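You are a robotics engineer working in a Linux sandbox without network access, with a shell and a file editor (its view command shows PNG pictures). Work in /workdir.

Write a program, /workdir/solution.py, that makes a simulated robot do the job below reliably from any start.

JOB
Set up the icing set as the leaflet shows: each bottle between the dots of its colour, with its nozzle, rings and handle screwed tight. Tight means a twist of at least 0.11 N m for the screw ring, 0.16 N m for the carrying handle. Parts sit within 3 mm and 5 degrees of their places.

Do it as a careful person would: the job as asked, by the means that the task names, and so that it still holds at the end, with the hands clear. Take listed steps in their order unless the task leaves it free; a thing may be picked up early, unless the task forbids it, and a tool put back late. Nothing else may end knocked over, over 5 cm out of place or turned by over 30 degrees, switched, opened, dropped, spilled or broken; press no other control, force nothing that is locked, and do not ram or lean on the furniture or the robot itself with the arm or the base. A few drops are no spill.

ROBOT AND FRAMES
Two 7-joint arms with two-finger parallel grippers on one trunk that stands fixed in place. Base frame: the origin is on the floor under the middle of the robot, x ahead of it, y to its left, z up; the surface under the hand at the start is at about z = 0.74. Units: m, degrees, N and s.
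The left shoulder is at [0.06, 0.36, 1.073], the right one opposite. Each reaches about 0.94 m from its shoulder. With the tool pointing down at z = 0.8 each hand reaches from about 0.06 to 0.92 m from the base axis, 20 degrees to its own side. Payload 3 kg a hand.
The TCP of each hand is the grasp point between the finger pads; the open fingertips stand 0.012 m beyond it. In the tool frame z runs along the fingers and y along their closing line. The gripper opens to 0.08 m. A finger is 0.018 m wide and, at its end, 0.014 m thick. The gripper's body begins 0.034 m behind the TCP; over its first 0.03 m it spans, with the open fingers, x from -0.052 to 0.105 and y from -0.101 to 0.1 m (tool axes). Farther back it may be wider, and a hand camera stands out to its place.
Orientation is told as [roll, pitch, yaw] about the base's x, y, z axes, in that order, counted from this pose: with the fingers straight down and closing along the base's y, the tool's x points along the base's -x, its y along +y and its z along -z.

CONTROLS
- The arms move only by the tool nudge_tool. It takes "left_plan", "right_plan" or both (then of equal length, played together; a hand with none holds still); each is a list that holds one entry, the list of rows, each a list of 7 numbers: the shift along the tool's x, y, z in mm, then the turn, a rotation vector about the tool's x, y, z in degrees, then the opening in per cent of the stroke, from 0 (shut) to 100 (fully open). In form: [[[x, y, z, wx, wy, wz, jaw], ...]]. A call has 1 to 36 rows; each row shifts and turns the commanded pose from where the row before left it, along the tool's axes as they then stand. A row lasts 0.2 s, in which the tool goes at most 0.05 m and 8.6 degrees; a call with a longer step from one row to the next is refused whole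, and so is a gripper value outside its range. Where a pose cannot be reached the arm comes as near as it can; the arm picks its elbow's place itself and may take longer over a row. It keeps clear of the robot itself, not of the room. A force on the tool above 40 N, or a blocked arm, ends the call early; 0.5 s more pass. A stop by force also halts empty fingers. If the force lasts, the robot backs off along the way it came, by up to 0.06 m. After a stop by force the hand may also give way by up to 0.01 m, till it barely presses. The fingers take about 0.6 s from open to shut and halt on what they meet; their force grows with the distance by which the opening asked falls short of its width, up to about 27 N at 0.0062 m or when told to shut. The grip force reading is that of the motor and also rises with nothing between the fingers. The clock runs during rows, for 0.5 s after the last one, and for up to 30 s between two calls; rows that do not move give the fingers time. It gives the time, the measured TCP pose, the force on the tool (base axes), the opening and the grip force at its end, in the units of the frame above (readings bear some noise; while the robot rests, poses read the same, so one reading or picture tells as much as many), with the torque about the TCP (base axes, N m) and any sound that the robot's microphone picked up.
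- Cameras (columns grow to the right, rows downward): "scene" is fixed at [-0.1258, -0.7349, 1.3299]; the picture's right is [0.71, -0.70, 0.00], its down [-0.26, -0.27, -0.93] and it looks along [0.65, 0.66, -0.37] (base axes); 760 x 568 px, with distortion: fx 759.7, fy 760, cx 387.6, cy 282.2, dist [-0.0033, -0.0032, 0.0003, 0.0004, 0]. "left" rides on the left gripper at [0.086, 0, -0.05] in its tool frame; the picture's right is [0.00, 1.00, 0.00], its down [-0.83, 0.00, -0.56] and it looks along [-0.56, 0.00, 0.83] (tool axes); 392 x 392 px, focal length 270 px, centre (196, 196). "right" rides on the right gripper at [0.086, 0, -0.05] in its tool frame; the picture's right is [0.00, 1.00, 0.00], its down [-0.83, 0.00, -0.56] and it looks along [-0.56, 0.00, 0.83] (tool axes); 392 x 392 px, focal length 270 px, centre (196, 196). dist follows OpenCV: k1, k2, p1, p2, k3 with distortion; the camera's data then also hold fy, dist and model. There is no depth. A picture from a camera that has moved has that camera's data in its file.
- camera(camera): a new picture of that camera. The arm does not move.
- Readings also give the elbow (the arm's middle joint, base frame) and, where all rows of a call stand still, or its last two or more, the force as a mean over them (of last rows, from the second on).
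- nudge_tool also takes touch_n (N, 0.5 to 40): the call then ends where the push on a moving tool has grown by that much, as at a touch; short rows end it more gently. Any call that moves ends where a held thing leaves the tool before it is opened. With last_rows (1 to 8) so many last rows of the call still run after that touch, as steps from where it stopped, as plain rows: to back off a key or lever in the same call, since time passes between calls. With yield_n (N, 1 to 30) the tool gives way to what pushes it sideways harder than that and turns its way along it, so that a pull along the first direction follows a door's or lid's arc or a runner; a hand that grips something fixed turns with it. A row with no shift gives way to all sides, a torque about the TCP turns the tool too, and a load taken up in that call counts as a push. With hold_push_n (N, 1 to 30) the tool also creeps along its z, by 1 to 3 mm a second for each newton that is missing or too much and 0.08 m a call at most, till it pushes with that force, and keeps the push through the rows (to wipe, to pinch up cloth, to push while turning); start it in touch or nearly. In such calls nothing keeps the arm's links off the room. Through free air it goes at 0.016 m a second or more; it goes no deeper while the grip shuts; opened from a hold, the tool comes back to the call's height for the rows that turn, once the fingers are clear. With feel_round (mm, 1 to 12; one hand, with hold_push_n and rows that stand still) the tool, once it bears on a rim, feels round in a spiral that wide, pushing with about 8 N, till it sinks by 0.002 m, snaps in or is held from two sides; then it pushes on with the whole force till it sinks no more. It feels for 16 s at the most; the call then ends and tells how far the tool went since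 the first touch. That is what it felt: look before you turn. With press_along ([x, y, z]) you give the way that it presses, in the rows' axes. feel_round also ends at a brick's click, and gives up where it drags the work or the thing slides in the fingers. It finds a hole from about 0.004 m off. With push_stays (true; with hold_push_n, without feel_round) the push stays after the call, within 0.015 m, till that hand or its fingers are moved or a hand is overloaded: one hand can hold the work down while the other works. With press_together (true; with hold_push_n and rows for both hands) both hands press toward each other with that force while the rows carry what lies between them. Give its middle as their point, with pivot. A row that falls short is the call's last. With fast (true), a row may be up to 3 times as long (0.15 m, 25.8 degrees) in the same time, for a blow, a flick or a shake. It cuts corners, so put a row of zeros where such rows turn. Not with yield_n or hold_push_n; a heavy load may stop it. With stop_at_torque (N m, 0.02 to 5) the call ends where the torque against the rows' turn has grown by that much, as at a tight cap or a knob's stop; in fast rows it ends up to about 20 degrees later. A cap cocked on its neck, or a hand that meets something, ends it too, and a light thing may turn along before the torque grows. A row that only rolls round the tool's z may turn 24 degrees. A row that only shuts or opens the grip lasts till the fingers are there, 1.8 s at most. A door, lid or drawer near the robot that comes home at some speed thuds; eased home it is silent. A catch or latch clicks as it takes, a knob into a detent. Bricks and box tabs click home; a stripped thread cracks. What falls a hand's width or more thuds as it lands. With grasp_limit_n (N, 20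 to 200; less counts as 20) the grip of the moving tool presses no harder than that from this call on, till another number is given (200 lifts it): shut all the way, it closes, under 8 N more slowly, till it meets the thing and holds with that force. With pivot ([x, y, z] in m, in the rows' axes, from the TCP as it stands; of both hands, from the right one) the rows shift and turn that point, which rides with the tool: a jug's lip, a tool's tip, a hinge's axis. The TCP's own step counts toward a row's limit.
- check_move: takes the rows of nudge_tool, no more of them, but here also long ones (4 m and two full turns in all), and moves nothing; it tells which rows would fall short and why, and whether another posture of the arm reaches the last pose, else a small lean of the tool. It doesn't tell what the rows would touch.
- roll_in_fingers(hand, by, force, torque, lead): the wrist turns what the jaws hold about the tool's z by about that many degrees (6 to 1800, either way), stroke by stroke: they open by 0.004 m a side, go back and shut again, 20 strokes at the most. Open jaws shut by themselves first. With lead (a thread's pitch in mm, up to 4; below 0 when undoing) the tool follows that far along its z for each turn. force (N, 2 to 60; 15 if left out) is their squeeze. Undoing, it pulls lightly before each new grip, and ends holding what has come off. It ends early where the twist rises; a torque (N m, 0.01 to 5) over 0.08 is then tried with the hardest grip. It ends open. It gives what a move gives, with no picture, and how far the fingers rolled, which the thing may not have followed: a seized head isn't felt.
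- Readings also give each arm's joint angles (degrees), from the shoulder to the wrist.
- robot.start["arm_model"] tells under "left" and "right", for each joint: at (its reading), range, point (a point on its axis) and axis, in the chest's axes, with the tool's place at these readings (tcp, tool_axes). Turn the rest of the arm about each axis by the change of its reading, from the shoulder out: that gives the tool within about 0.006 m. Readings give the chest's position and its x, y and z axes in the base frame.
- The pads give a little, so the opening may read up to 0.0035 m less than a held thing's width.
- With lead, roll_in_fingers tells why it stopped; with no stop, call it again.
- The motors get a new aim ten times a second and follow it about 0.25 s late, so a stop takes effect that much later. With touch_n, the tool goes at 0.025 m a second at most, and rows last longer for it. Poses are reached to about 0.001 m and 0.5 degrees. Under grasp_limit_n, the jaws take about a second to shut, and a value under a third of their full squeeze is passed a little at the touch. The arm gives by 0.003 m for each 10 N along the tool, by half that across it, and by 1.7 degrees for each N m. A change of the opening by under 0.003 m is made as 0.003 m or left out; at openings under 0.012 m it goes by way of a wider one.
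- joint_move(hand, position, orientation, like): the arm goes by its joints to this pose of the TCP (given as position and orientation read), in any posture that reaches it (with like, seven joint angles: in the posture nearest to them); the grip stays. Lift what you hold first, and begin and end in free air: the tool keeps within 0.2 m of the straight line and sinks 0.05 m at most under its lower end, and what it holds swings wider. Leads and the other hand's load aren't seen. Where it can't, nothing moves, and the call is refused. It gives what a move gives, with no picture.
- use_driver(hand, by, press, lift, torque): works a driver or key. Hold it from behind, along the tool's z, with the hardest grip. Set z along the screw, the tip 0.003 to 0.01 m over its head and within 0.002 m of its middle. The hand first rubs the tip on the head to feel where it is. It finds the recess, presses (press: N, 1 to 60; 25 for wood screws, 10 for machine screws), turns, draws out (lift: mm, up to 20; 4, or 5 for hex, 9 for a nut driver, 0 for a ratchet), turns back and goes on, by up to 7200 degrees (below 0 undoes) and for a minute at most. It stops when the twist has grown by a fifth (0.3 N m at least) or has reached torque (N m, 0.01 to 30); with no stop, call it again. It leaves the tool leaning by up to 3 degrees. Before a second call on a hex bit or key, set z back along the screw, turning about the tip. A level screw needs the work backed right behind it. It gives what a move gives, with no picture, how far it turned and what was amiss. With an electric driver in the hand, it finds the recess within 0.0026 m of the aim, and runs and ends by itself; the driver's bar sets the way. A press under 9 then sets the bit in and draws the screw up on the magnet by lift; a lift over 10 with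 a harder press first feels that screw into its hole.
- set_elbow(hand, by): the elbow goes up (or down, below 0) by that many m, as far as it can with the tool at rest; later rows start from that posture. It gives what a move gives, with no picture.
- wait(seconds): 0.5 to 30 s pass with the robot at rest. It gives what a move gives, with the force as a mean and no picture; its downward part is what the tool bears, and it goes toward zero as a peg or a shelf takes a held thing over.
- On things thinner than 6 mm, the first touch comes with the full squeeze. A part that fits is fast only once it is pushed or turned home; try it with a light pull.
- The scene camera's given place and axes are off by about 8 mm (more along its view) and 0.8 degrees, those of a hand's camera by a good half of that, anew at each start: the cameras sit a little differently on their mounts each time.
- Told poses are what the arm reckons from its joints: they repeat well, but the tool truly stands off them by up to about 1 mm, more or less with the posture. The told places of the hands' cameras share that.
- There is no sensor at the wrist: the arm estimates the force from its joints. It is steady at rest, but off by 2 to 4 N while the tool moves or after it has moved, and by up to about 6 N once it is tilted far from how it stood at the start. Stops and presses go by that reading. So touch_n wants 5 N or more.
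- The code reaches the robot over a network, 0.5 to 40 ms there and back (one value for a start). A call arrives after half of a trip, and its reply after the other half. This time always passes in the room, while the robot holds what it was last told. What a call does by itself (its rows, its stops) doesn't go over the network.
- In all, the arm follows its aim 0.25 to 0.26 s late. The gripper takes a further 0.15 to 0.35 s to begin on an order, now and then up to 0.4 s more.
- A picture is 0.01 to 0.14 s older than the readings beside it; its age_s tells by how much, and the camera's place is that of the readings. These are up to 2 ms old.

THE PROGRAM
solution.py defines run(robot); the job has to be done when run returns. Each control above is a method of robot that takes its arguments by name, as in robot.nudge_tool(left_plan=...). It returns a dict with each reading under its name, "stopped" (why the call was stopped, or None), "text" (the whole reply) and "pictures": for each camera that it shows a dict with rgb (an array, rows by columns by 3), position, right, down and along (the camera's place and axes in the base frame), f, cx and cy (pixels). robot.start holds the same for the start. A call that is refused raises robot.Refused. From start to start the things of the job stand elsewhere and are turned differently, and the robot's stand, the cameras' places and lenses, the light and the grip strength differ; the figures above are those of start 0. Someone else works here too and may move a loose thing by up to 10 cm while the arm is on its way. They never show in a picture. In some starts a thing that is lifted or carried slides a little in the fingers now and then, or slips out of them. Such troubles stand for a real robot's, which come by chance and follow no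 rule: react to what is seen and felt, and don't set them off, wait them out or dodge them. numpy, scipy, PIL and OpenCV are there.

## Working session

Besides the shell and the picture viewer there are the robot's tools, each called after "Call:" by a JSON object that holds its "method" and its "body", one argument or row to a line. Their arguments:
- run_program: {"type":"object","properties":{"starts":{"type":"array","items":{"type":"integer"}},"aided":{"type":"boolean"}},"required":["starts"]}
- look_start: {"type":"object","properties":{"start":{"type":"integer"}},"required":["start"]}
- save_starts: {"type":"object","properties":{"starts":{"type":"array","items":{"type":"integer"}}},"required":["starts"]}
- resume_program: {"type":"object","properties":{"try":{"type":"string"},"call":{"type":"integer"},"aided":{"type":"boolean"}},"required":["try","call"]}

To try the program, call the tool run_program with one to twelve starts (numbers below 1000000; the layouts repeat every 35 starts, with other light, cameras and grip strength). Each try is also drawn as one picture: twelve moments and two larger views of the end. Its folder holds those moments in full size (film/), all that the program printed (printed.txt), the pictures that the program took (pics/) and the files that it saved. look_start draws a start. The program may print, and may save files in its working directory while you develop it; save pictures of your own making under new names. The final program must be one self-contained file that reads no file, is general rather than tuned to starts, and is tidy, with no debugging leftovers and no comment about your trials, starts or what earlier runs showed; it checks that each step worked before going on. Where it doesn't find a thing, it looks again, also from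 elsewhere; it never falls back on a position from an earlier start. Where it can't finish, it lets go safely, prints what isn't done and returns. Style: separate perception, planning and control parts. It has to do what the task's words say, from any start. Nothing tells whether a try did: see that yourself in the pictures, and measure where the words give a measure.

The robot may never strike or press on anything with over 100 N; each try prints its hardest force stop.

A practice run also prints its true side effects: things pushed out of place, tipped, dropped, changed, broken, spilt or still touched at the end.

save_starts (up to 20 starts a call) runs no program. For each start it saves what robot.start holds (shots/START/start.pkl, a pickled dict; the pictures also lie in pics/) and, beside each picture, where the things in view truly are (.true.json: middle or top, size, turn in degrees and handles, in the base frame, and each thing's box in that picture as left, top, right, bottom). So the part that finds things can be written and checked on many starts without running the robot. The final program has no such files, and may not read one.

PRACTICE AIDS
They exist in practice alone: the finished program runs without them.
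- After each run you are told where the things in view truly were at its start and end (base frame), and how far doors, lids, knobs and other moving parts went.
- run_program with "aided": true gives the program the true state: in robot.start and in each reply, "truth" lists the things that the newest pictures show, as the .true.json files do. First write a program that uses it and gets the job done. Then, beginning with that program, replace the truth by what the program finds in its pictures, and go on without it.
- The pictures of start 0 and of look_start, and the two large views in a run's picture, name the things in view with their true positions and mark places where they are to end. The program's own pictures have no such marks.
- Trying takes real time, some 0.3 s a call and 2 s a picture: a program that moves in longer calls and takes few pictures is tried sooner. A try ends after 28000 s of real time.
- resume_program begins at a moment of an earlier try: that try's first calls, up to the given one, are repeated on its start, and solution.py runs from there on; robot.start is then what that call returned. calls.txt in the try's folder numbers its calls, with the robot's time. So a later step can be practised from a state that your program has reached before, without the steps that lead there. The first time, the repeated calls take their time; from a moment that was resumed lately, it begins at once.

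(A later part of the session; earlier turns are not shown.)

Call:
{"method": "run_program", "body": {
  "starts": [113,115,118,119,120,121],
  "aided": true
}}

```text
start 113: the program ran to its end; ended at 912 s after 290 calls; force stops 0; side effects: none; picture: runs/032_start113/film.png
truly, at the start (base frame, m): marble caddy middle [0.583, 0.109, 0.764], turned 3.0 degrees; chocolate icing bottle middle [0.548, 0.453, 0.789], turned -134.0 degrees; silver star nozzle middle [0.791, -0.134, 0.767], turned -95.0 degrees; pink icing bottle middle [0.641, 0.259, 0.789], turned -98.0 degrees; gold round nozzle middle [0.799, -0.025, 0.767], turned -95.0 degrees; green icing bottle middle [0.547, 0.321, 0.789], turned -121.0 degrees; blue leaf nozzle middle [0.795, -0.079, 0.767], turned -95.0 degrees; screw ring middle [0.503, -0.068, 0.747], turned -57.0 degrees; screw ring middle [0.652, -0.037, 0.747], turned -102.0 degrees; screw ring middle [0.706, -0.149, 0.747], turned -97.0 degrees; carrying handle middle [0.765, -0.19, 0.76], turned -152.0 degrees; icing set leaflet middle [0.835, 0.319, 0.873], turned -95.0 degrees; nozzle rack middle [0.793, -0.109, 0.753], turned -95.0 degrees
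truly, at the end (base frame, m): marble caddy middle [0.583, 0.109, 0.764], turned 3.0 degrees; chocolate icing bottle middle [0.534, 0.135, 0.799], turned -117.0 degrees; silver star nozzle middle [0.534, 0.136, 0.861], turned -62.0 degrees; pink icing bottle middle [0.586, 0.053, 0.799], turned -88.0 degrees; gold round nozzle middle [0.586, 0.053, 0.861], turned -34.0 degrees; green icing bottle middle [0.631, 0.14, 0.799], turned -146.0 degrees; blue leaf nozzle middle [0.63, 0.14, 0.861], turned -64.0 degrees; screw ring middle [0.631, 0.14, 0.846], turned -40.0 degrees; screw ring middle [0.534, 0.135, 0.846], turned 95.0 degrees; screw ring middle [0.586, 0.053, 0.846], turned -53.0 degrees; carrying handle middle [0.583, 0.109, 0.845], turned 45.0 degrees
314 Setback: the ring did not run down its thread.
359 Setback: sabotage at the goal.
509 Setback: sabotage in the turning.
541 Setback: sabotage in the turning.
754 Setback: sabotage at the goal.
782 Setback: sabotage in the turning.
912 The icing set is assembled.
sim 912 real 1413 calls 290 views 58

start 115: the program ran to its end; ended at 998 s after 328 calls; force stops 0; side effects: none; picture: runs/032_start115/film.png
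truly, at the start (base frame, m): marble caddy middle [0.722, 0.113, 0.764], turned -1.0 degrees; chocolate icing bottle middle [0.647, 0.352, 0.789], turned -105.0 degrees; silver star nozzle middle [0.791, -0.134, 0.767], turned -91.0 degrees; pink icing bottle middle [0.796, 0.317, 0.789], turned 106.0 degrees; gold round nozzle middle [0.792, -0.024, 0.767], turned -91.0 degrees; green icing bottle middle [0.552, 0.262, 0.789], turned -58.0 degrees; blue leaf nozzle middle [0.791, -0.079, 0.767], turned -91.0 degrees; screw ring middle [0.665, -0.044, 0.747], turned -57.0 degrees; screw ring middle [0.623, -0.156, 0.747], turned -92.0 degrees; screw ring middle [0.727, -0.108, 0.747], turned -85.0 degrees; carrying handle middle [0.79, -0.192, 0.824], turned -91.0 degrees; icing set leaflet middle [0.953, 0.223, 0.873], turned -93.0 degrees; nozzle rack middle [0.791, -0.109, 0.753], turned -91.0 degrees
truly, at the end (base frame, m): marble caddy middle [0.722, 0.113, 0.764], turned -1.0 degrees; chocolate icing bottle middle [0.674, 0.142, 0.799], turned -122.0 degrees; silver star nozzle middle [0.674, 0.142, 0.861], turned 37.0 degrees; pink icing bottle middle [0.72, 0.057, 0.799], turned 89.0 degrees; gold round nozzle middle [0.72, 0.058, 0.861], turned -93.0 degrees; green icing bottle middle [0.771, 0.14, 0.799], turned -60.0 degrees; blue leaf nozzle middle [0.77, 0.141, 0.861], turned -128.0 degrees; screw ring middle [0.72, 0.057, 0.846], turned -72.0 degrees; screw ring middle [0.674, 0.142, 0.846], turned 155.0 degrees; screw ring middle [0.771, 0.14, 0.846], turned 27.0 degrees; carrying handle middle [0.722, 0.113, 0.845], turned -51.0 degrees
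252 Setback: sabotage at the goal.
334 Setback: sabotage in the turning.
401 Setback: the ring did not run down its thread.
451 Setback: the ring did not run down its thread.
827 Setback: the handle did not run down its thread.
998 The icing set is assembled.
sim 998 real 1529 calls 328 views 61

start 118: the program ran to its end; ended at 912 s after 297 calls; force stops 0; side effects: none; picture: runs/032_start118/film.png
truly, at the start (base frame, m): marble caddy middle [0.539, 0.084, 0.764], turned -89.0 degrees; chocolate icing bottle middle [0.611, 0.336, 0.789], turned 96.0 degrees; silver star nozzle middle [0.76, -0.181, 0.767], turned -88.0 degrees; pink icing bottle middle [0.745, 0.174, 0.789], turned -53.0 degrees; gold round nozzle middle [0.756, -0.071, 0.767], turned -88.0 degrees; green icing bottle middle [0.767, 0.28, 0.789], turned -73.0 degrees; blue leaf nozzle middle [0.758, -0.126, 0.767], turned -88.0 degrees; screw ring middle [0.784, 0.005, 0.747], turned -120.0 degrees; screw ring middle [0.585, -0.115, 0.747], turned -142.0 degrees; screw ring middle [0.671, -0.204, 0.747], turned -89.0 degrees; carrying handle middle [0.738, -0.259, 0.759], turned -141.0 degrees; icing set leaflet middle [0.942, 0.139, 0.873], turned -84.0 degrees; nozzle rack middle [0.759, -0.156, 0.753], turned -88.0 degrees
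truly, at the end (base frame, m): marble caddy middle [0.539, 0.084, 0.764], turned -89.0 degrees; chocolate icing bottle middle [0.567, 0.132, 0.799], turned 150.0 degrees; silver star nozzle middle [0.567, 0.132, 0.861], turned -46.0 degrees; pink icing bottle middle [0.483, 0.083, 0.799], turned -90.0 degrees; gold round nozzle middle [0.483, 0.083, 0.861], turned -74.0 degrees; green icing bottle middle [0.568, 0.036, 0.799], turned -61.0 degrees; blue leaf nozzle middle [0.568, 0.035, 0.861], turned -66.0 degrees; screw ring middle [0.568, 0.036, 0.846], turned 131.0 degrees; screw ring middle [0.483, 0.083, 0.846], turned -149.0 degrees; screw ring middle [0.567, 0.132, 0.846], turned -4.0 degrees; carrying handle middle [0.539, 0.084, 0.845], turned 13.0 degrees
370 Setback: sabotage in the turning.
597 Setback: stopped in row 11 (right hand): the held thing left the tool; the commanded pose is now the measured one.
752 Setback: the handle did not run down its thread.
912 The icing set is assembled.
sim 912 real 1434 calls 297 views 61

start 119: the program ran to its end; ended at 860 s after 314 calls; force stops 0; side effects: none; picture: runs/032_start119/film.png
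truly, at the start (base frame, m): marble caddy middle [0.516, 0.118, 0.764], turned 2.0 degrees; chocolate icing bottle middle [0.64, 0.421, 0.789], turned -9.0 degrees; silver star nozzle middle [0.684, -0.127, 0.767], turned -89.0 degrees; pink icing bottle middle [0.678, 0.181, 0.789], turned -86.0 degrees; gold round nozzle middle [0.681, -0.017, 0.767], turned -89.0 degrees; green icing bottle middle [0.671, 0.262, 0.789], turned -116.0 degrees; blue leaf nozzle middle [0.683, -0.072, 0.767], turned -89.0 degrees; screw ring middle [0.52, -0.047, 0.747], turned -133.0 degrees; screw ring middle [0.528, -0.155, 0.747], turned -100.0 degrees; screw ring middle [0.57, -0.238, 0.747], turned -117.0 degrees; carrying handle middle [0.685, -0.185, 0.824], turned -89.0 degrees; nozzle rack middle [0.683, -0.102, 0.753], turned -89.0 degrees; icing set leaflet middle [0.857, 0.129, 0.873], turned -92.0 degrees
truly, at the end (base frame, m): marble caddy middle [0.516, 0.118, 0.764], turned 2.0 degrees; chocolate icing bottle middle [0.466, 0.144, 0.799], turned -28.0 degrees; silver star nozzle middle [0.466, 0.144, 0.861], turned -94.0 degrees; pink icing bottle middle [0.517, 0.062, 0.799], turned -88.0 degrees; gold round nozzle middle [0.516, 0.062, 0.861], turned -48.0 degrees; green icing bottle middle [0.563, 0.147, 0.799], turned -147.0 degrees; blue leaf nozzle middle [0.563, 0.148, 0.861], turned -59.0 degrees; screw ring middle [0.517, 0.062, 0.846], turned -142.0 degrees; screw ring middle [0.563, 0.147, 0.846], turned -97.0 degrees; screw ring middle [0.466, 0.144, 0.846], turned 162.0 degrees; carrying handle middle [0.516, 0.118, 0.845], turned -60.0 degrees
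106 Setback: stopped in row 3 (left hand): the held thing left the tool; the commanded pose is now the measured one.
398 Setback: sabotage in the turning.
472 Setback: the ring did not run down its thread.
860 The icing set is assembled.
sim 860 real 1407 calls 314 views 73

start 120: the program ran to its end; ended at 918 s after 295 calls; force stops 0; side effects: none; picture: runs/032_start120/film.png
truly, at the start (base frame, m): marble caddy middle [0.719, 0.113, 0.764], turned 2.0 degrees; chocolate icing bottle middle [0.69, 0.407, 0.789], turned 46.0 degrees; silver star nozzle middle [0.814, -0.201, 0.767], turned -79.0 degrees; pink icing bottle middle [0.771, 0.316, 0.789], turned -93.0 degrees; gold round nozzle middle [0.793, -0.093, 0.767], turned -79.0 degrees; green icing bottle middle [0.656, 0.32, 0.789], turned 179.0 degrees; blue leaf nozzle middle [0.804, -0.147, 0.767], turned -79.0 degrees; screw ring middle [0.698, -0.045, 0.747], turned 0.0 degrees; screw ring middle [0.631, -0.079, 0.747], turned -116.0 degrees; screw ring middle [0.592, -0.155, 0.747], turned -103.0 degrees; carrying handle middle [0.826, -0.258, 0.824], turned -79.0 degrees; nozzle rack middle [0.809, -0.176, 0.753], turned -79.0 degrees; icing set leaflet middle [0.96, 0.194, 0.873], turned -86.0 degrees
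truly, at the end (base frame, m): marble caddy middle [0.719, 0.113, 0.764], turned 2.0 degrees; chocolate icing bottle middle [0.669, 0.139, 0.799], turned 62.0 degrees; silver star nozzle middle [0.668, 0.139, 0.861], turned 65.0 degrees; pink icing bottle middle [0.721, 0.057, 0.799], turned -180.0 degrees; gold round nozzle middle [0.721, 0.057, 0.861], turned -69.0 degrees; green icing bottle middle [0.766, 0.143, 0.799], turned -148.0 degrees; blue leaf nozzle middle [0.765, 0.143, 0.861], turned 6.0 degrees; screw ring middle [0.721, 0.057, 0.846], turned 50.0 degrees; screw ring middle [0.669, 0.139, 0.846], turned -112.0 degrees; screw ring middle [0.766, 0.143, 0.846], turned -88.0 degrees; carrying handle middle [0.719, 0.113, 0.845], turned -28.0 degrees
153 Setback: stopped in row 1 (right hand): the held thing left the tool; the commanded pose is now the measured one.
430 Setback: the ring did not run down its thread.
570 Setback: sabotage at the goal.
606 Setback: the ring did not run down its thread.
918 The icing set is assembled.
sim 918 real 1420 calls 295 views 60

start 121: the program ran to its end; ended at 1765 s after 715 calls; force stops 0; side effects: none; picture: runs/032_start121/film.png
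truly, at the start (base frame, m): marble caddy middle [0.553, 0.073, 0.764], turned -113.0 degrees; chocolate icing bottle middle [0.663, 0.365, 0.789], turned -85.0 degrees; silver star nozzle middle [0.831, -0.209, 0.767], turned -69.0 degrees; pink icing bottle middle [0.769, 0.172, 0.789], turned 167.0 degrees; gold round nozzle middle [0.791, -0.107, 0.767], turned -69.0 degrees; green icing bottle middle [0.768, 0.274, 0.789], turned 56.0 degrees; blue leaf nozzle middle [0.811, -0.158, 0.767], turned -69.0 degrees; screw ring middle [0.717, -0.014, 0.747], turned 142.0 degrees; screw ring middle [0.599, -0.214, 0.747], turned -84.0 degrees; screw ring middle [0.698, -0.258, 0.747], turned -68.0 degrees; carrying handle middle [0.852, -0.263, 0.824], turned -69.0 degrees; icing set leaflet middle [0.951, 0.166, 0.873], turned -87.0 degrees; nozzle rack middle [0.822, -0.186, 0.753], turned -69.0 degrees
truly, at the end (base frame, m): marble caddy middle [0.553, 0.073, 0.764], turned -113.0 degrees; chocolate icing bottle middle [0.597, 0.107, 0.799], turned -53.0 degrees; silver star nozzle middle [0.598, 0.107, 0.861], turned -22.0 degrees; pink icing bottle middle [0.501, 0.095, 0.799], turned 159.0 degrees; gold round nozzle middle [0.501, 0.095, 0.861], turned -48.0 degrees; green icing bottle middle [0.56, 0.017, 0.799], turned 8.0 degrees; blue leaf nozzle middle [0.56, 0.018, 0.861], turned -68.0 degrees; screw ring middle [0.56, 0.017, 0.846], turned 120.0 degrees; screw ring middle [0.501, 0.095, 0.846], turned -147.0 degrees; screw ring middle [0.597, 0.107, 0.846], turned -152.0 degrees; carrying handle middle [0.553, 0.073, 0.845], turned 23.0 degrees
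70 Setback: stopped in row 3 (left hand): the held thing left the tool; the commanded pose is now the measured one.
239 Setback: stopped in row 19 (right hand): the held thing left the tool; the commanded pose is now the measured one.
383 Setback: stopped in row 14 (left hand): the arm was blocked (forearm on something outside); the commanded pose is now the measured one.
398 Setback: the fingers met something on the way to the silver nozzle.
504 Setback: stopped in row 14 (left hand): the arm was blocked; the commanded pose is now the measured one.
766 Setback: the silver nozzle was not found.
1066 Setback: sabotage in the turning.
1111 Setback: sabotage in the turning.
1146 Setback: sabotage at the goal.
1323 Setback: the ring did not run down its thread.
1589 Setback: the handle did not run down its thread.
1765 The icing set is assembled.
sim 1765 real 2477 calls 715 views 187
```

```bash
cd /workdir; ./J 32 121 235 512 | grep -v "DUMP\|refit" | cut -c1-215 | head -130
```

```text
 238.8 #135 nudge r 19 [0.7168,-0.0554,0.983] [-0,-9,34] op 0.0 j14,32,13,90,-8,50,-5 STOP stopped in row 19 (right hand): the held thing left the tool; the commanded pos
 238.8 PRINT Setback: stopped in row 19 (right hand): the held thing left the tool; the commanded pose is now the measured one.
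 239.5 #136 nudge r 1 [0.7169,-0.0554,0.983] [-0,-9,34] op 0.0 j14,32,13,90,-8,50,-5 
 240.8 #137 nudge r 1 [0.7169,-0.0554,0.983] [-0,-9,34] op 0.034 j14,32,13,90,-8,50,-5 
 242.1 #138 nudge r 4 [0.7035,-0.0633,1.0818] [-0,-9,34] op 0.034 j13,24,14,87,-6,61,-6 
 242.1 == search silver nozzle
 244.4 #139 nudge r 9 [0.6567,-0.0409,0.9662] [0,6,-15] op 0.0795 j20,31,8,90,-0,64,43 
 244.4 TRUE silver star nozzle [0.596,-0.219,0.762] yaw 157.0 tilt 100 was [0.831,-0.209,0.767]
 246.2 #141 nudge r 6 [0.6739,-0.074,0.9662] [0,5,24] op 0.0795 j15,32,12,89,-7,65,5 
 248.2 #142 nudge r 7 [0.6948,-0.1133,0.9662] [0,6,70] op 0.0795 j9,32,17,89,-15,65,-40 
 248.2 find silver nozzle [38,39] 7.7s | 0.44 at [0.5342,-0.0164,0.7838] tilt 106.2 err [-61.8,202.6,21.8] tilt 100 | 0.39 at [0.5909,0.0377,0.7807] tilt 105.8 err [-5.1,
 258.3 #144 nudge r 9 [0.7343,-0.084,1.0518] [-0,19,125] op 0.0795 j12,34,21,76,-32,72,-86 
 260.6 #146 nudge r 8 [0.702,-0.0437,1.0426] [-11,8,70] op 0.0795 j18,32,16,79,-23,71,-31 
 262.7 #147 nudge r 8 [0.6678,-0.0005,1.0338] [-7,-3,12] op 0.0795 j25,30,10,82,-13,69,27 
 265.0 #148 nudge r 9 [0.6319,0.0443,1.0232] [0,-1,-50] op 0.0795 j33,29,4,84,-3,66,87 
 265.0 find silver nozzle [38,39,40,41] 12.0s | 0.49 at [0.6294,0.1141,0.7806] tilt 106.9 err [33.4,333.1,18.6] tilt 100 | 0.49 at [0.6294,0.1141,0.7806] tilt 106.9 err [
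 281.2 #150 nudge r 17 [0.3403,-0.47,1.0788] [0,0,-0] op 0.0795 j5,-51,-24,158,-19,72,-4 
 283.4 #151 nudge l 8 [0.5772,0.4397,1.091] [-0,20,-0] op 0.0798 j-26,8,19,104,-5,89,-6 
 286.1 #153 nudge l 7 [0.5771,0.2406,1.0913] [0,20,-0] op 0.0798 j-13,9,27,102,0,89,14 
 288.1 #155 nudge l 7 [0.5767,0.04,1.091] [0,20,-0] op 0.0798 j0,25,35,84,-3,92,36 
 292.3 #157 nudge l 14 [0.339,0.4695,1.0809] [0,0,0] op 0.0798 j-23,-47,2,158,1,69,-22 
 293.4 #158 set_e r {by: 0.15} [0.3407,-0.4697,1.0792] [0,0,-0] op 0.0795 j-9,-48,-11,158,-9,69,-13 E[-0.12,-0.35,1.35] 
 296.0 #159 nudge r 10 [0.5774,-0.2793,1.0897] [0,20,-0] op 0.0795 j4,8,4,104,2,89,8 
 297.8 #161 nudge r 6 [0.5772,-0.1001,1.0902] [-0,20,-0] op 0.0795 j14,17,11,92,5,90,25 
 297.8 find silver nozzle [42,43,44,45,46] 2.6s | 0.42 at [0.6978,-0.2574,0.7603] tilt 0.0 err [101.8,-38.4,-1.7] tilt 100 | 0.41 at [0.7176,-0.0146,0.7603] tilt 0.0 err 
 297.8 -- inspect silver nozzle
 303.7 #163 nudge r 13 [0.3403,-0.4701,1.0795] [0,0,0] op 0.0795 j-7,-48,-13,158,-10,70,-12 
 306.1 #164 nudge l 9 [0.4905,0.3001,0.9854] [-0,0,-62] op 0.0798 j-1,-12,8,146,3,47,-56 
 308.6 #165 nudge l 9 [0.6423,0.1338,0.8896] [0,-1,-123] op 0.0798 j6,27,16,110,-9,44,-96 
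 311.2 #167 nudge l 10 [0.6191,0.135,0.8904] [0,-1,-63] op 0.0798 j16,23,6,116,-3,40,-40 
 311.2 find silver nozzle [47,48] 9.0s | 0.34 at [0.5672,0.1606,0.7838] tilt 104.5 err [-28.8,379.6,21.8] tilt 100 | 0.33 at [0.6273,0.0975,0.7821] tilt 104.8 err [31.3,3
 323.2 #169 nudge l 12 [0.4375,0.4403,1.0906] [-0,20,0] op 0.0798 j-2,-17,-8,131,-5,86,-8 
 326.0 #171 nudge l 7 [0.4368,0.241,1.0907] [0,20,0] op 0.0798 j8,-15,6,130,6,85,12 
 328.0 #173 nudge l 7 [0.4364,0.0398,1.0912] [0,20,0] op 0.0798 j17,-0,18,114,12,83,33 
 332.0 #175 nudge l 13 [0.3412,0.4698,1.0804] [0,0,0] op 0.0798 j-6,-48,-14,158,-11,70,-11 
 334.7 #176 nudge r 7 [0.4372,-0.2811,1.0907] [0,20,-0] op 0.0795 j6,-17,4,131,4,85,8 
 336.5 #178 nudge r 6 [0.4371,-0.0997,1.0895] [-0,20,-0] op 0.0795 j14,-6,15,120,11,83,26 
 336.5 find silver nozzle [49,50,51,52,53] 3.5s | 0.45 at [0.6344,0.0767,0.783] tilt 107.4 err [38.4,295.7,21] tilt 100 | 0.34 at [0.7669,-0.0992,0.7744] tilt 0.0 err [17
 336.5 -- inspect silver nozzle
 343.6 #180 nudge r 11 [0.3412,-0.4704,1.0808] [0,0,0] op 0.0795 j-6,-48,-14,158,-11,70,-12 
 346.8 #181 nudge l 9 [0.4848,0.294,0.9913] [-0,-0,-60] op 0.0798 j22,-14,-14,147,-4,47,-48 
 350.0 #182 nudge l 10 [0.6474,0.0948,0.892] [0,-1,-126] op 0.0798 j28,29,-4,105,4,46,-105 
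 352.2 #184 nudge l 7 [0.6373,0.0868,0.8925] [-0,-1,-80] op 0.0798 j36,28,-11,107,8,45,-60 
 354.3 #185 nudge l 7 [0.6259,0.077,0.8925] [0,-0,-30] op 0.0798 j46,29,-21,109,14,45,-12 
 356.4 #186 nudge l 8 [0.6137,0.0672,0.8925] [0,-1,24] op 0.0798 j57,30,-31,110,20,45,39 
 356.4 find silver nozzle [54,55] 6.9s | 0.44 at [0.5011,0.0315,0.7837] tilt 106.0 err [-94.9,250.5,21.7] tilt 100 | 0.33 at [0.5379,0.1568,0.778] tilt 105.5 err [-58.1,3
 356.4 -- inspect silver nozzle
 365.6 #188 nudge l 8 [0.5563,0.0452,0.9225] [0,-1,-12] op 0.0798 j57,19,-25,119,11,43,12 
 367.3 #189 nudge l 6 [0.4996,0.0223,0.9335] [0,-1,-48] op 0.0798 j56,12,-19,126,6,41,-15 
 369.4 #191 nudge l 7 [0.5074,-0.005,0.913] [0,-1,-3] op 0.0798 j64,19,-25,121,11,42,28 
 371.3 #192 nudge l 7 [0.517,-0.0318,0.8925] [0,-1,42] op 0.0798 j70,26,-31,115,18,43,71 
 371.3 find silver nozzle [56,57] 6.9s | 0.32 at [0.5093,0.0176,0.7951] tilt 55.8 err [-86.7,236.6,33.1] tilt 100 | 0.30 at [0.5299,-0.014,0.7808] tilt 106.0 err [-66.1,2
 371.3 -- inspect silver nozzle
 383.1 #194 nudge l 16 [0.3829,0.3447,1.03] [0,0,10] op 0.0798 j42,-48,-38,159,-30,66,38 STOP stopped in row 14 (left hand): the arm was blocked (forearm on something out
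 383.1 PRINT Setback: stopped in row 14 (left hand): the arm was blocked (forearm on something outside); the commanded pose is now the measured one.
 383.1 -- let_go
 383.1 == seat_nozzle chocolate
 383.1 plan silver nozzle 2.3s (right,cost 2.80,[0.0235,0,0.034,0],[0.698,-0.257,0.763],[0.57,-0.01,33.47,39.25],[0.599,0.105,0.863],[0.62,0,50.64,-49.19])
 383.1 -- take silver nozzle
 386.7 #195 set_e l {by: 0.15} [0.3825,0.3439,1.0303] [0,0,10] op 0.0798 j17,-40,-14,161,-10,59,21 E[-0.07,0.42,1.37] {hardest press of base,trunk or arm so far: 121 N,st
 388.3 #196 nudge l 5 [0.3394,0.4697,1.0809] [0,-0,0] op 0.0798 j7,-52,-25,157,-20,73,-2 {hardest press of base,trunk or arm so far: 121 N,stops so far: 1}
 392.4 #197 nudge r 14 [0.6988,-0.2568,0.8641] [0,0,-30] op 0.0495 j9,32,-0,105,1,43,39 {hardest press of base,trunk or arm so far: 121 N,stops so far: 1}
 394.4 #199 nudge r 3 [0.6963,-0.2556,0.8038] [0,0,-30] op 0.0335 j10,38,-0,105,1,37,39 {hardest press of base,trunk or arm so far: 121 N,stops so far: 1}
 397.7 #200 nudge r 14 {touch_n: 12} [0.6967,-0.2553,0.767] [-0,-0,-30] op 0.0338 j10,43,-1,103,0,34,39 {hardest press of base,trunk or arm so far: 121 N,stops so far: 1}
 397.7 PRINT Setback: the fingers met something on the way to the silver nozzle.
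 398.4 #201 nudge r 1 [0.6968,-0.2552,0.7669] [-0,-0,-30] op 0.0338 j10,43,-1,103,0,34,39 {hardest press of base,trunk or arm so far: 121 N,stops so far: 1}
 399.7 #202 nudge r 4 [0.6962,-0.2552,0.8633] [0,-0,-30] op 0.0335 j10,32,-1,106,0,42,39 {hardest press of base,trunk or arm so far: 121 N,stops so far: 1}
 399.7 == search silver nozzle
 401.4 #203 nudge r 5 [0.6441,-0.225,0.967] [-0,6,-31] op 0.0799 j11,18,1,110,4,57,40 {hardest press of base,trunk or arm so far: 121 N,stops so far: 1}
 403.1 #205 nudge r 6 [0.6519,-0.2617,0.9665] [0,5,9] op 0.0799 j6,18,4,110,-1,57,2 {hardest press of base,trunk or arm so far: 121 N,stops so far: 1}
 405.1 #206 nudge r 7 [0.6606,-0.3053,0.966] [-0,6,54] op 0.0799 j-0,18,7,110,-8,56,-43 {hardest press of base,trunk or arm so far: 121 N,stops so far: 1}
 405.1 find silver nozzle [59,60] 7.7s | 0.37 at [0.8316,-0.2768,0.7627] tilt 109.5 err [235.6,-57.8,0.7] tilt 100 | 0.36 at [0.7796,-0.1111,0.7615] tilt 109.3 err [183.6
 415.4 #208 nudge r 9 [0.7079,-0.2879,1.0524] [0,19,109] op 0.0799 j1,18,11,99,-25,63,-86 {hardest press of base,trunk or arm so far: 121 N,stops so far: 1}
 417.6 #210 nudge r 8 [0.6873,-0.2411,1.0432] [-11,8,54] op 0.0799 j7,17,8,101,-18,62,-32 {hardest press of base,trunk or arm so far: 121 N,stops so far: 1}
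 419.7 #211 nudge r 8 [0.666,-0.1897,1.033] [-7,-3,-4] op 0.0799 j13,16,4,104,-10,61,27 {hardest press of base,trunk or arm so far: 121 N,stops so far: 1}
 422.0 #212 nudge r 9 [0.643,-0.1363,1.0223] [0,-1,-66] op 0.0799 j20,16,1,105,-1,59,88 {hardest press of base,trunk or arm so far: 121 N,stops so far: 1}
 422.0 find silver nozzle [59,60,61,62] 10.3s | 0.39 at [0.5978,-0.2294,0.7496] tilt 107.6 err [1.8,-10.4,-12.4] tilt 100 | 0.34 at [0.836,-0.2798,0.7585] tilt 127.8 err 
 436.6 #214 nudge r 13 [0.3418,-0.4698,1.0802] [-0,0,0] op 0.0799 j5,-51,-23,157,-18,72,-4 {hardest press of base,trunk or arm so far: 121 N,stops so far: 1}
 437.7 #215 set_e l {by: 0.15} [0.3398,0.469,1.0802] [0,-0,0] op 0.0798 j-8,-48,-12,158,-9,70,-13 E[-0.12,0.35,1.34] {hardest press of base,trunk or arm so far: 121 N,sto
 439.8 #216 nudge l 8 [0.5767,0.4396,1.0907] [-0,20,0] op 0.0798 j-1,7,-7,104,-2,89,-8 {hardest press of base,trunk or arm so far: 121 N,stops so far: 1}
 441.9 #218 nudge l 7 [0.577,0.2398,1.0903] [0,20,0] op 0.0798 j10,9,2,102,4,89,11 {hardest press of base,trunk or arm so far: 121 N,stops so far: 1}
 443.9 #220 nudge l 7 [0.5774,0.0402,1.0899] [0,20,0] op 0.0798 j21,22,10,84,6,92,30 {hardest press of base,trunk or arm so far: 121 N,stops so far: 1}
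 447.3 #222 nudge l 14 [0.3393,0.4704,1.0809] [-0,-0,0] op 0.0798 j-3,-49,-16,158,-13,70,-10 {hardest press of base,trunk or arm so far: 121 N,stops so far: 1}
 448.5 #223 set_e r {by: 0.15} [0.3417,-0.4696,1.0801] [-0,0,0] op 0.0799 j-14,-47,-7,158,-6,69,-16 E[-0.11,-0.33,1.35] {hardest press of base,trunk or arm so far: 121 N,
 451.6 #224 nudge r 9 [0.5772,-0.281,1.0908] [0,20,-0] op 0.0799 j-2,7,10,104,2,88,8 {hardest press of base,trunk or arm so far: 121 N,stops so far: 1}
 453.4 #226 nudge r 6 [0.5766,-0.101,1.0916] [0,20,-0] op 0.0799 j9,17,17,92,4,90,26 {hardest press of base,trunk or arm so far: 121 N,stops so far: 1}
 453.4 find silver nozzle [63,64,65,66,67] 2.9s | 0.43 at [0.6385,0.0824,0.7815] tilt 103.8 err [42.5,301.4,19.5] tilt 100 | 0.41 at [0.602,-0.2249,0.7604] tilt 0.0 err [
 460.4 #228 nudge r 13 [0.3414,-0.4699,1.0808] [-0,0,0] op 0.0799 j-11,-47,-9,158,-8,69,-14 {hardest press of base,trunk or arm so far: 121 N,stops so far: 1}
 461.9 #229 nudge l 5 [0.4374,0.4394,1.0906] [0,20,0] op 0.0798 j4,-17,-12,131,-6,86,-6 {hardest press of base,trunk or arm so far: 121 N,stops so far: 1}
 464.1 #231 nudge l 7 [0.4373,0.2402,1.0907] [0,20,0] op 0.0798 j13,-15,2,130,5,85,14 {hardest press of base,trunk or arm so far: 121 N,stops so far: 1}
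 466.1 #233 nudge l 7 [0.4366,0.0401,1.0897] [0,20,-0] op 0.0798 j22,-0,13,114,12,83,32 {hardest press of base,trunk or arm so far: 121 N,stops so far: 1}
 470.0 #235 nudge l 13 [0.3397,0.4697,1.0798] [-0,0,0] op 0.0798 j-1,-49,-18,158,-14,71,-8 {hardest press of base,trunk or arm so far: 121 N,stops so far: 1}
 472.7 #236 nudge r 7 [0.4369,-0.2807,1.0914] [0,20,0] op 0.0799 j1,-17,8,131,5,86,7 {hardest press of base,trunk or arm so far: 121 N,stops so far: 1}
 474.5 #238 nudge r 6 [0.4365,-0.0997,1.0915] [0,20,0] op 0.0799 j10,-6,20,120,12,84,26 {hardest press of base,trunk or arm so far: 121 N,stops so far: 1}
 474.5 find silver nozzle [68,69,70,71,72] 2.6s | 0.49 at [0.634,0.076,0.783] tilt 107.4 err [38,295,21] tilt 100 | 0.38 at [0.5842,0.1387,0.7835] tilt 106.5 err [-11.8,3
 474.5 -- inspect silver nozzle
 480.0 #240 nudge r 11 [0.3404,-0.4706,1.0792] [0,-0,0] op 0.0799 j-10,-48,-10,158,-8,69,-14 {hardest press of base,trunk or arm so far: 121 N,stops so far: 1}
 482.4 #241 nudge l 9 [0.4859,0.2926,0.99] [-0,0,-60] op 0.0798 j28,-14,-19,146,-6,47,-46 {hardest press of base,trunk or arm so far: 121 N,stops so far: 1}
 485.0 #242 nudge l 10 [0.648,0.0945,0.891] [0,-1,-126] op 0.0798 j33,30,-10,105,8,46,-108 {hardest press of base,trunk or arm so far: 121 N,stops so far: 1}
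 487.1 #244 nudge l 7 [0.6371,0.0856,0.8917] [-0,-1,-80] op 0.0798 j42,29,-18,107,13,46,-63 {hardest press of base,trunk or arm so far: 121 N,stops so far: 1}
 489.2 #245 nudge l 7 [0.6251,0.0767,0.8919] [0,-0,-30] op 0.0798 j51,30,-26,108,17,45,-14 {hardest press of base,trunk or arm so far: 121 N,stops so far: 1}
 491.3 #246 nudge l 8 [0.6129,0.0666,0.8912] [0,-1,24] op 0.0798 j61,31,-36,110,24,46,36 {hardest press of base,trunk or arm so far: 121 N,stops so far: 1}
 491.3 find silver nozzle [73,74] 7.6s | 0.46 at [0.5009,0.0319,0.7837] tilt 105.9 err [-95.1,250.9,21.7] tilt 100 | 0.35 at [0.5435,0.0428,0.8375] tilt 42.9 err [-52.5,2
 491.3 -- inspect silver nozzle
 503.9 #248 nudge l 15 [0.3933,0.39,1.0408] [0,-0,4] op 0.0798 j38,-49,-41,157,-32,67,26 STOP stopped in row 14 (left hand): the arm was blocked; the commanded pose is no
 503.9 PRINT Setback: stopped in row 14 (left hand): the arm was blocked; the commanded pose is now the measured one.
 503.9 -- let_go
 503.9 == seat_nozzle chocolate
 503.9 plan silver nozzle 3.0s (left,cost 3.51,[0.0246,-14,0.034,0],[0.602,-0.225,0.765],[0.68,-12.25,39.49,42.64],[0.599,0.105,0.864],[0.5,-23.84,35.63,96.05])
 503.9 plan silver nozzle 3.3s (left,cost 4.02,[0.0246,-14,0.034,0],[0.602,-0.225,0.765],[0.68,-12.25,39.49,42.64],[0.4,-0.1,0.765],[0.52,-20.49,37.4,135.75])
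 503.9 -- make_room silver nozzle
 503.9 plan ring 1.3s (left,cost 1.35,[0.0158,-8,0.047,0],[0.6,-0.215,0.756],[0.69,-6,45.72,36.64],[0.46,-0.14,0.756],[0.57,-13.73,35.3,111.09])
 503.9 plan silver nozzle 1.1s (right,cost 1.24,[0.0241,7,0.034,0],[0.602,-0.225,0.764],[0.5,-3.38,33.69,-12.71],[0.4,-0.1,0.764],[0.38,-0.91,20.52,-1.74])
 503.9 plan silver nozzle 1.1s (right,cost 1.24,[0.0241,7,0.034,0],[0.602,-0.225,0.764],[0.5,-3.38,33.69,-12.71],[0.4,-0.1,0.764],[0.38,-0.91,20.52,-1.74])
 503.9 plan ring 1.3s (left,cost 1.35,[0.0158,-8,0.047,0],[0.6,-0.215,0.756],[0.69,-6,45.72,36.64],[0.46,-0.14,0.756],[0.57,-13.73,35.3,111.09])
 503.9 -- relay ring
 503.9 -- take ring
```

```bash
cd /workdir && wc -l src/*.py && grep -H "hardest press" runs/*/log.txt 2>/dev/null | head -30; ls runs | tail -5; cat L J S build.sh
```

```text
   140 src/p0_head.py
   122 src/p1_view.py
   114 src/p2_shapes.py
    74 src/p3_fit.py
   125 src/p4_caddy.py
   473 src/p5_find.py
   529 src/p6_plan.py
   756 src/p7_ctrl.py
  2333 total
runs/016_start33/log.txt:1084.4   #427 nudge l 14  [0.4079, 0.348, 1.0826] [-0.0, 5.0, -0.0] F [1.0, 0.1, 0.7] op 0.0799 j62,-53,-49,145,-35,83,35 STOP stopped in row 12 (left hand): the arm was blocked; the commanded pose is now the measured one {'the left forearm leant on something, up to 66 N': '', 'hardest press of base, trunk or arm so far': '50 N', 'stops so far': 1}
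runs/016_start33/log.txt:1086.3   #428 nudge l 7  [0.5764, 0.4389, 1.0911] [0.0, 20.0, -0.0] F [0.9, -0.6, 0.7] op 0.0799 j102,-33,-95,102,-29,96,14  {'hardest press of base, trunk or arm so far': '50 N', 'stops so far': 1}
runs/016_start33/log.txt:1088.3   #430 nudge l 7  [0.5767, 0.2393, 1.0905] [0.0, 20.0, 0.0] F [0.3, -0.4, -0.6] op 0.0799 j124,-33,-98,101,-23,93,32  {'hardest press of base, trunk or arm so far': '50 N', 'stops so far': 1}
runs/016_start33/log.txt:1090.3   #432 nudge l 7  [0.5775, 0.0394, 1.0907] [0.0, 20.0, 0.0] F [1.1, -1.8, -0.4] op 0.0799 j159,-42,-109,83,-25,96,50  {'hardest press of base, trunk or arm so far': '50 N', 'stops so far': 1}
runs/016_start33/log.txt:1094.1   #434 nudge l 14  [0.4194, 0.3248, 1.0827] [-0.0, 6.0, -0.0] F [0.5, -0.6, -0.3] op 0.0799 j69,-53,-52,143,-36,84,39 STOP stopped in row 11 (left hand): the arm was blocked (forearm on something outside); the commanded pose is now the measured one {'the left forearm leant on something, up to 68 N': '', 'hardest press of base, trunk or arm so far': '50 N', 'stops so far': 2}
runs/016_start33/log.txt:1096.1   #435 nudge l 7  [0.5768, 0.4397, 1.0904] [0.0, 20.0, 0.0] F [-0.3, -0.8, -0.9] op 0.0799 j102,-38,-92,101,-33,99,18  {'hardest press of base, trunk or arm so far': '50 N', 'stops so far': 2}
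runs/016_start33/log.txt:1098.1   #437 nudge l 7  [0.5774, 0.2399, 1.0905] [0.0, 20.0, 0.0] F [2.1, 0.8, -1.3] op 0.0799 j123,-36,-95,101,-26,95,35  {'hardest press of base, trunk or arm so far': '50 N', 'stops so far': 2}
runs/016_start33/log.txt:1100.1   #439 nudge l 7  [0.5777, 0.0397, 1.0904] [0.0, 20.0, 0.0] F [0.6, 0.1, 0.3] op 0.0799 j158,-44,-107,83,-26,97,51  {'hardest press of base, trunk or arm so far': '50 N', 'stops so far': 2}
runs/016_start33/log.txt:1102.7   #441 nudge l 14  [0.4271, 0.3093, 1.0825] [0.0, 7.0, -0.0] F [2.5, 0.2, 0.1] op 0.0799 j76,-55,-56,140,-38,87,44 STOP stopped in row 11 (left hand): the arm was blocked (forearm on something outside); the commanded pose is now the measured one {'the left forearm leant on something, up to 79 N': '', 'hardest press of base, trunk or arm so far': '50 N', 'stops so far': 3}
runs/016_start33/log.txt:1104.0   #442 nudge l 6  [0.4255, 0.3106, 1.0826] [0.0, 7.0, -0.0] F [3.0, -0.7, 0.3] op 0.0799 j76,-55,-55,141,-38,87,43 STOP stopped in row 2 (left hand): the arm was blocked; the commanded pose is now the measured one {'the left forearm leant on something, up to 37 N': '', 'hardest press of base, trunk or arm so far': '50 N', 'stops so far': 4}
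runs/016_start33/log.txt:1105.3   #443 nudge l 6  [0.4239, 0.3123, 1.0824] [0.0, 7.0, -0.0] F [1.8, 0.6, 0.6] op 0.0799 j75,-55,-55,141,-38,87,43 STOP stopped in row 2 (left hand): the arm was blocked (forearm on something outside); the commanded pose is now the measured one {'the left forearm leant on something, up to 42 N': '', 'hardest press of base, trunk or arm so far': '50 N', 'stops so far': 5}
runs/016_start33/log.txt:1107.0   #444 nudge l 6  [0.4234, 0.3142, 1.082] [0.0, 7.0, -0.0] F [1.6, -0.1, 1.1] op 0.0799 j72,-52,-53,141,-36,85,40 STOP stopped in row 2 (left hand): the arm was blocked (forearm on something outside); the commanded pose is now the measured one {'the left forearm leant on something, up to 50 N': '', 'hardest press of base, trunk or arm so far': '50 N', 'stops so far': 6}
runs/032_start121/log.txt: 383.1   #194 nudge l 16  [0.3829, 0.3447, 1.03] [0.0, 0.0, 10.0] F [0.8, 1.3, -0.9] op 0.0798 j42,-48,-38,159,-30,66,38  STOP stopped in row 14 (left hand): the arm was blocked (forearm on something outside); the commanded pose is now the measured one {'the left forearm leant on something, up to 124 N': '', 'hardest press of base, trunk or arm so far': '121 N', 'stops so far': 1}
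runs/032_start121/log.txt: 386.7   #195 set_e l  {'by': 0.15} [0.3825, 0.3439, 1.0303] [0.0, 0.0, 10.0] F [0.4, 0.0, 0.0] op 0.0798 j17,-40,-14,161,-10,59,21 E[-0.07, 0.42, 1.37]  {'hardest press of base, trunk or arm so far': '121 N', 'stops so far': 1}
runs/032_start121/log.txt: 388.3   #196 nudge l 5  [0.3394, 0.4697, 1.0809] [0.0, -0.0, 0.0] F [0.7, -0.4, -0.4] op 0.0798 j7,-52,-25,157,-20,73,-2   {'hardest press of base, trunk or arm so far': '121 N', 'stops so far': 1}
runs/032_start121/log.txt: 392.4   #197 nudge r 14  [0.6988, -0.2568, 0.8641] [0.0, 0.0, -30.0] F [-2.2, 1.6, -0.3] op 0.0495 j9,32,-0,105,1,43,39   {'hardest press of base, trunk or arm so far': '121 N', 'stops so far': 1}
runs/032_start121/log.txt: 394.4   #199 nudge r 3  [0.6963, -0.2556, 0.8038] [0.0, 0.0, -30.0] F [-1.4, -1.5, -0.1] op 0.0335 j10,38,-0,105,1,37,39   {'hardest press of base, trunk or arm so far': '121 N', 'stops so far': 1}
runs/032_start121/log.txt: 397.7   #200 nudge r 14 {'touch_n': 12} [0.6967, -0.2553, 0.767] [-0.0, -0.0, -30.0] F [-4.0, 0.9, 9.1] op 0.0338 j10,43,-1,103,0,34,39   {'hardest press of base, trunk or arm so far': '121 N', 'stops so far': 1}
runs/032_start121/log.txt: 398.4   #201 nudge r 1  [0.6968, -0.2552, 0.7669] [-0.0, -0.0, -30.0] F [-3.8, 0.9, 9.3] op 0.0338 j10,43,-1,103,0,34,39   {'hardest press of base, trunk or arm so far': '121 N', 'stops so far': 1}
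runs/032_start121/log.txt: 399.7   #202 nudge r 4  [0.6962, -0.2552, 0.8633] [0.0, -0.0, -30.0] F [0.2, -0.8, -0.3] op 0.0335 j10,32,-1,106,0,42,39   {'hardest press of base, trunk or arm so far': '121 N', 'stops so far': 1}
runs/032_start121/log.txt: 401.4   #203 nudge r 5  [0.6441, -0.225, 0.967] [-0.0, 6.0, -31.0] F [-0.4, 0.3, 1.2] op 0.0799 j11,18,1,110,4,57,40   {'hardest press of base, trunk or arm so far': '121 N', 'stops so far': 1}
runs/032_start121/log.txt: 403.1   #205 nudge r 6  [0.6519, -0.2617, 0.9665] [0.0, 5.0, 9.0] F [0.4, 0.5, -0.2] op 0.0799 j6,18,4,110,-1,57,2   {'hardest press of base, trunk or arm so far': '121 N', 'stops so far': 1}
runs/032_start121/log.txt: 405.1   #206 nudge r 7  [0.6606, -0.3053, 0.966] [-0.0, 6.0, 54.0] F [-1.1, 2.1, 0.6] op 0.0799 j-0,18,7,110,-8,56,-43   {'hardest press of base, trunk or arm so far': '121 N', 'stops so far': 1}
runs/032_start121/log.txt: 415.4   #208 nudge r 9  [0.7079, -0.2879, 1.0524] [0.0, 19.0, 109.0] F [-0.4, 0.7, -0.6] op 0.0799 j1,18,11,99,-25,63,-86   {'hardest press of base, trunk or arm so far': '121 N', 'stops so far': 1}
runs/032_start121/log.txt: 417.6   #210 nudge r 8  [0.6873, -0.2411, 1.0432] [-11.0, 8.0, 54.0] F [0.1, -0.7, -0.4] op 0.0799 j7,17,8,101,-18,62,-32   {'hardest press of base, trunk or arm so far': '121 N', 'stops so far': 1}
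runs/032_start121/log.txt: 419.7   #211 nudge r 8  [0.666, -0.1897, 1.033] [-7.0, -3.0, -4.0] F [-2.0, -0.2, 0.4] op 0.0799 j13,16,4,104,-10,61,27   {'hardest press of base, trunk or arm so far': '121 N', 'stops so far': 1}
runs/032_start121/log.txt: 422.0   #212 nudge r 9  [0.643, -0.1363, 1.0223] [0.0, -1.0, -66.0] F [-0.6, -0.1, 1.0] op 0.0799 j20,16,1,105,-1,59,88   {'hardest press of base, trunk or arm so far': '121 N', 'stops so far': 1}
runs/032_start121/log.txt: 436.6   #214 nudge r 13  [0.3418, -0.4698, 1.0802] [-0.0, 0.0, 0.0] F [-0.2, -0.5, 0.1] op 0.0799 j5,-51,-23,157,-18,72,-4   {'hardest press of base, trunk or arm so far': '121 N', 'stops so far': 1}
runs/032_start121/log.txt: 437.7   #215 set_e l  {'by': 0.15} [0.3398, 0.469, 1.0802] [0.0, -0.0, 0.0] F [-0.3, -0.7, -0.2] op 0.0798 j-8,-48,-12,158,-9,70,-13 E[-0.12, 0.35, 1.34]  {'hardest press of base, trunk or arm so far': '121 N', 'stops so far': 1}
runs/032_start121/log.txt: 439.8   #216 nudge l 8  [0.5767, 0.4396, 1.0907] [-0.0, 20.0, 0.0] F [-0.6, -1.3, -0.8] op 0.0798 j-1,7,-7,104,-2,89,-8   {'hardest press of base, trunk or arm so far': '121 N', 'stops so far': 1}
032_start115
032_start118
032_start119
032_start120
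032_start121
#!/bin/bash
# L run start t0 t1 [width]
awk -v a=${3:-0} -v b=${4:-99999} '$1>=a && $1<=b' /workdir/runs/$(printf %03d $1)_start$2/log.txt | grep -v "  #[0-9]* view" | sed -e 's/ j[-0-9,]* / /' -e "s/'//g" -e "s/{head pan.*//" -e 's/, /,/g' -e 's/  */ /g' | cut -c1-${5:-190}
#!/bin/bash
grep -v "refit\|caddy sup\|DUMP\| view " /workdir/runs/$(printf %03d $1)_start$2/log.txt | awk -v a=$3 -v b=$4 '$1>=a && $1<=b' | sed -e "s/'//g" -e 's/, /,/g' -e 's/  */ /g' -e 's/ F \[[^]]*\]//' -e 's/\.0\([],]\)/\1/g' | cut -c1-${5:-170}
#!/bin/bash
# S run : short story of every start of a run
for d in /workdir/runs/$(printf %03d $1)_start*; do [ -n "$2" ] && [ "${d##*start}" != "$2" ] && continue; echo "## ${d##*/}"; python3 - $d <<'P'
import sys,re
out=[];last=None
for l in open(sys.argv[1]+'/log.txt'):
    t=l[:6].strip(); r=l[7:].strip(); s=None
    if r.startswith('DROP'): s='\n'+t+' '+r[:r.index(' at')].replace('after ',''); wait=r.split()[-7] if 0 else None
    elif r.startswith('STEP'): s=r[5:].replace('tries ','t') if not re.search(r'ok tries [01] ',r) else None
    elif r.startswith('PRINT Setback') and 'dropped' not in r: s='!'+t+' '+re.sub(r'stopped in row \d+ \(\w+ hand\): |; the commanded.*','',r[15:])[:44]
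    elif re.match(r'(--|==) (relay|drag|hand_over|put_aside|resume)',r): s=r.split()[1]
    elif r.startswith('find') and float(t)>40:
        m=re.search(r'\| (\S+) at .*? tilt (\S+)(?: err (\[.*?\]) tilt (\d+))?',r)
        s='f:none' if not m else 'f%s/%.0f(%s,e%.0f)'%(m[1][1:],float(m[2]),m[4],sum(x*x for x in eval(m[3] or '[0]'))**.5)
    elif 'Traceback' in r or 'set_e' in r or 'WRIST' in r: s=r[:5] if 'set_e' not in r else 'elbow'
    if s and s!=last: out.append(s); last=s
print(' '.join(out))
P
done
#!/bin/bash
cd /workdir; cat src/p*.py > solution.py
if [ "$1" != final ]; then cat dev/tail.py >> solution.py; [ -n "$1" ] && cat dev/$1 >> solution.py; fi
python -c "compile(open('/workdir/solution.py').read(),'s','exec')" && wc -l solution.py
```

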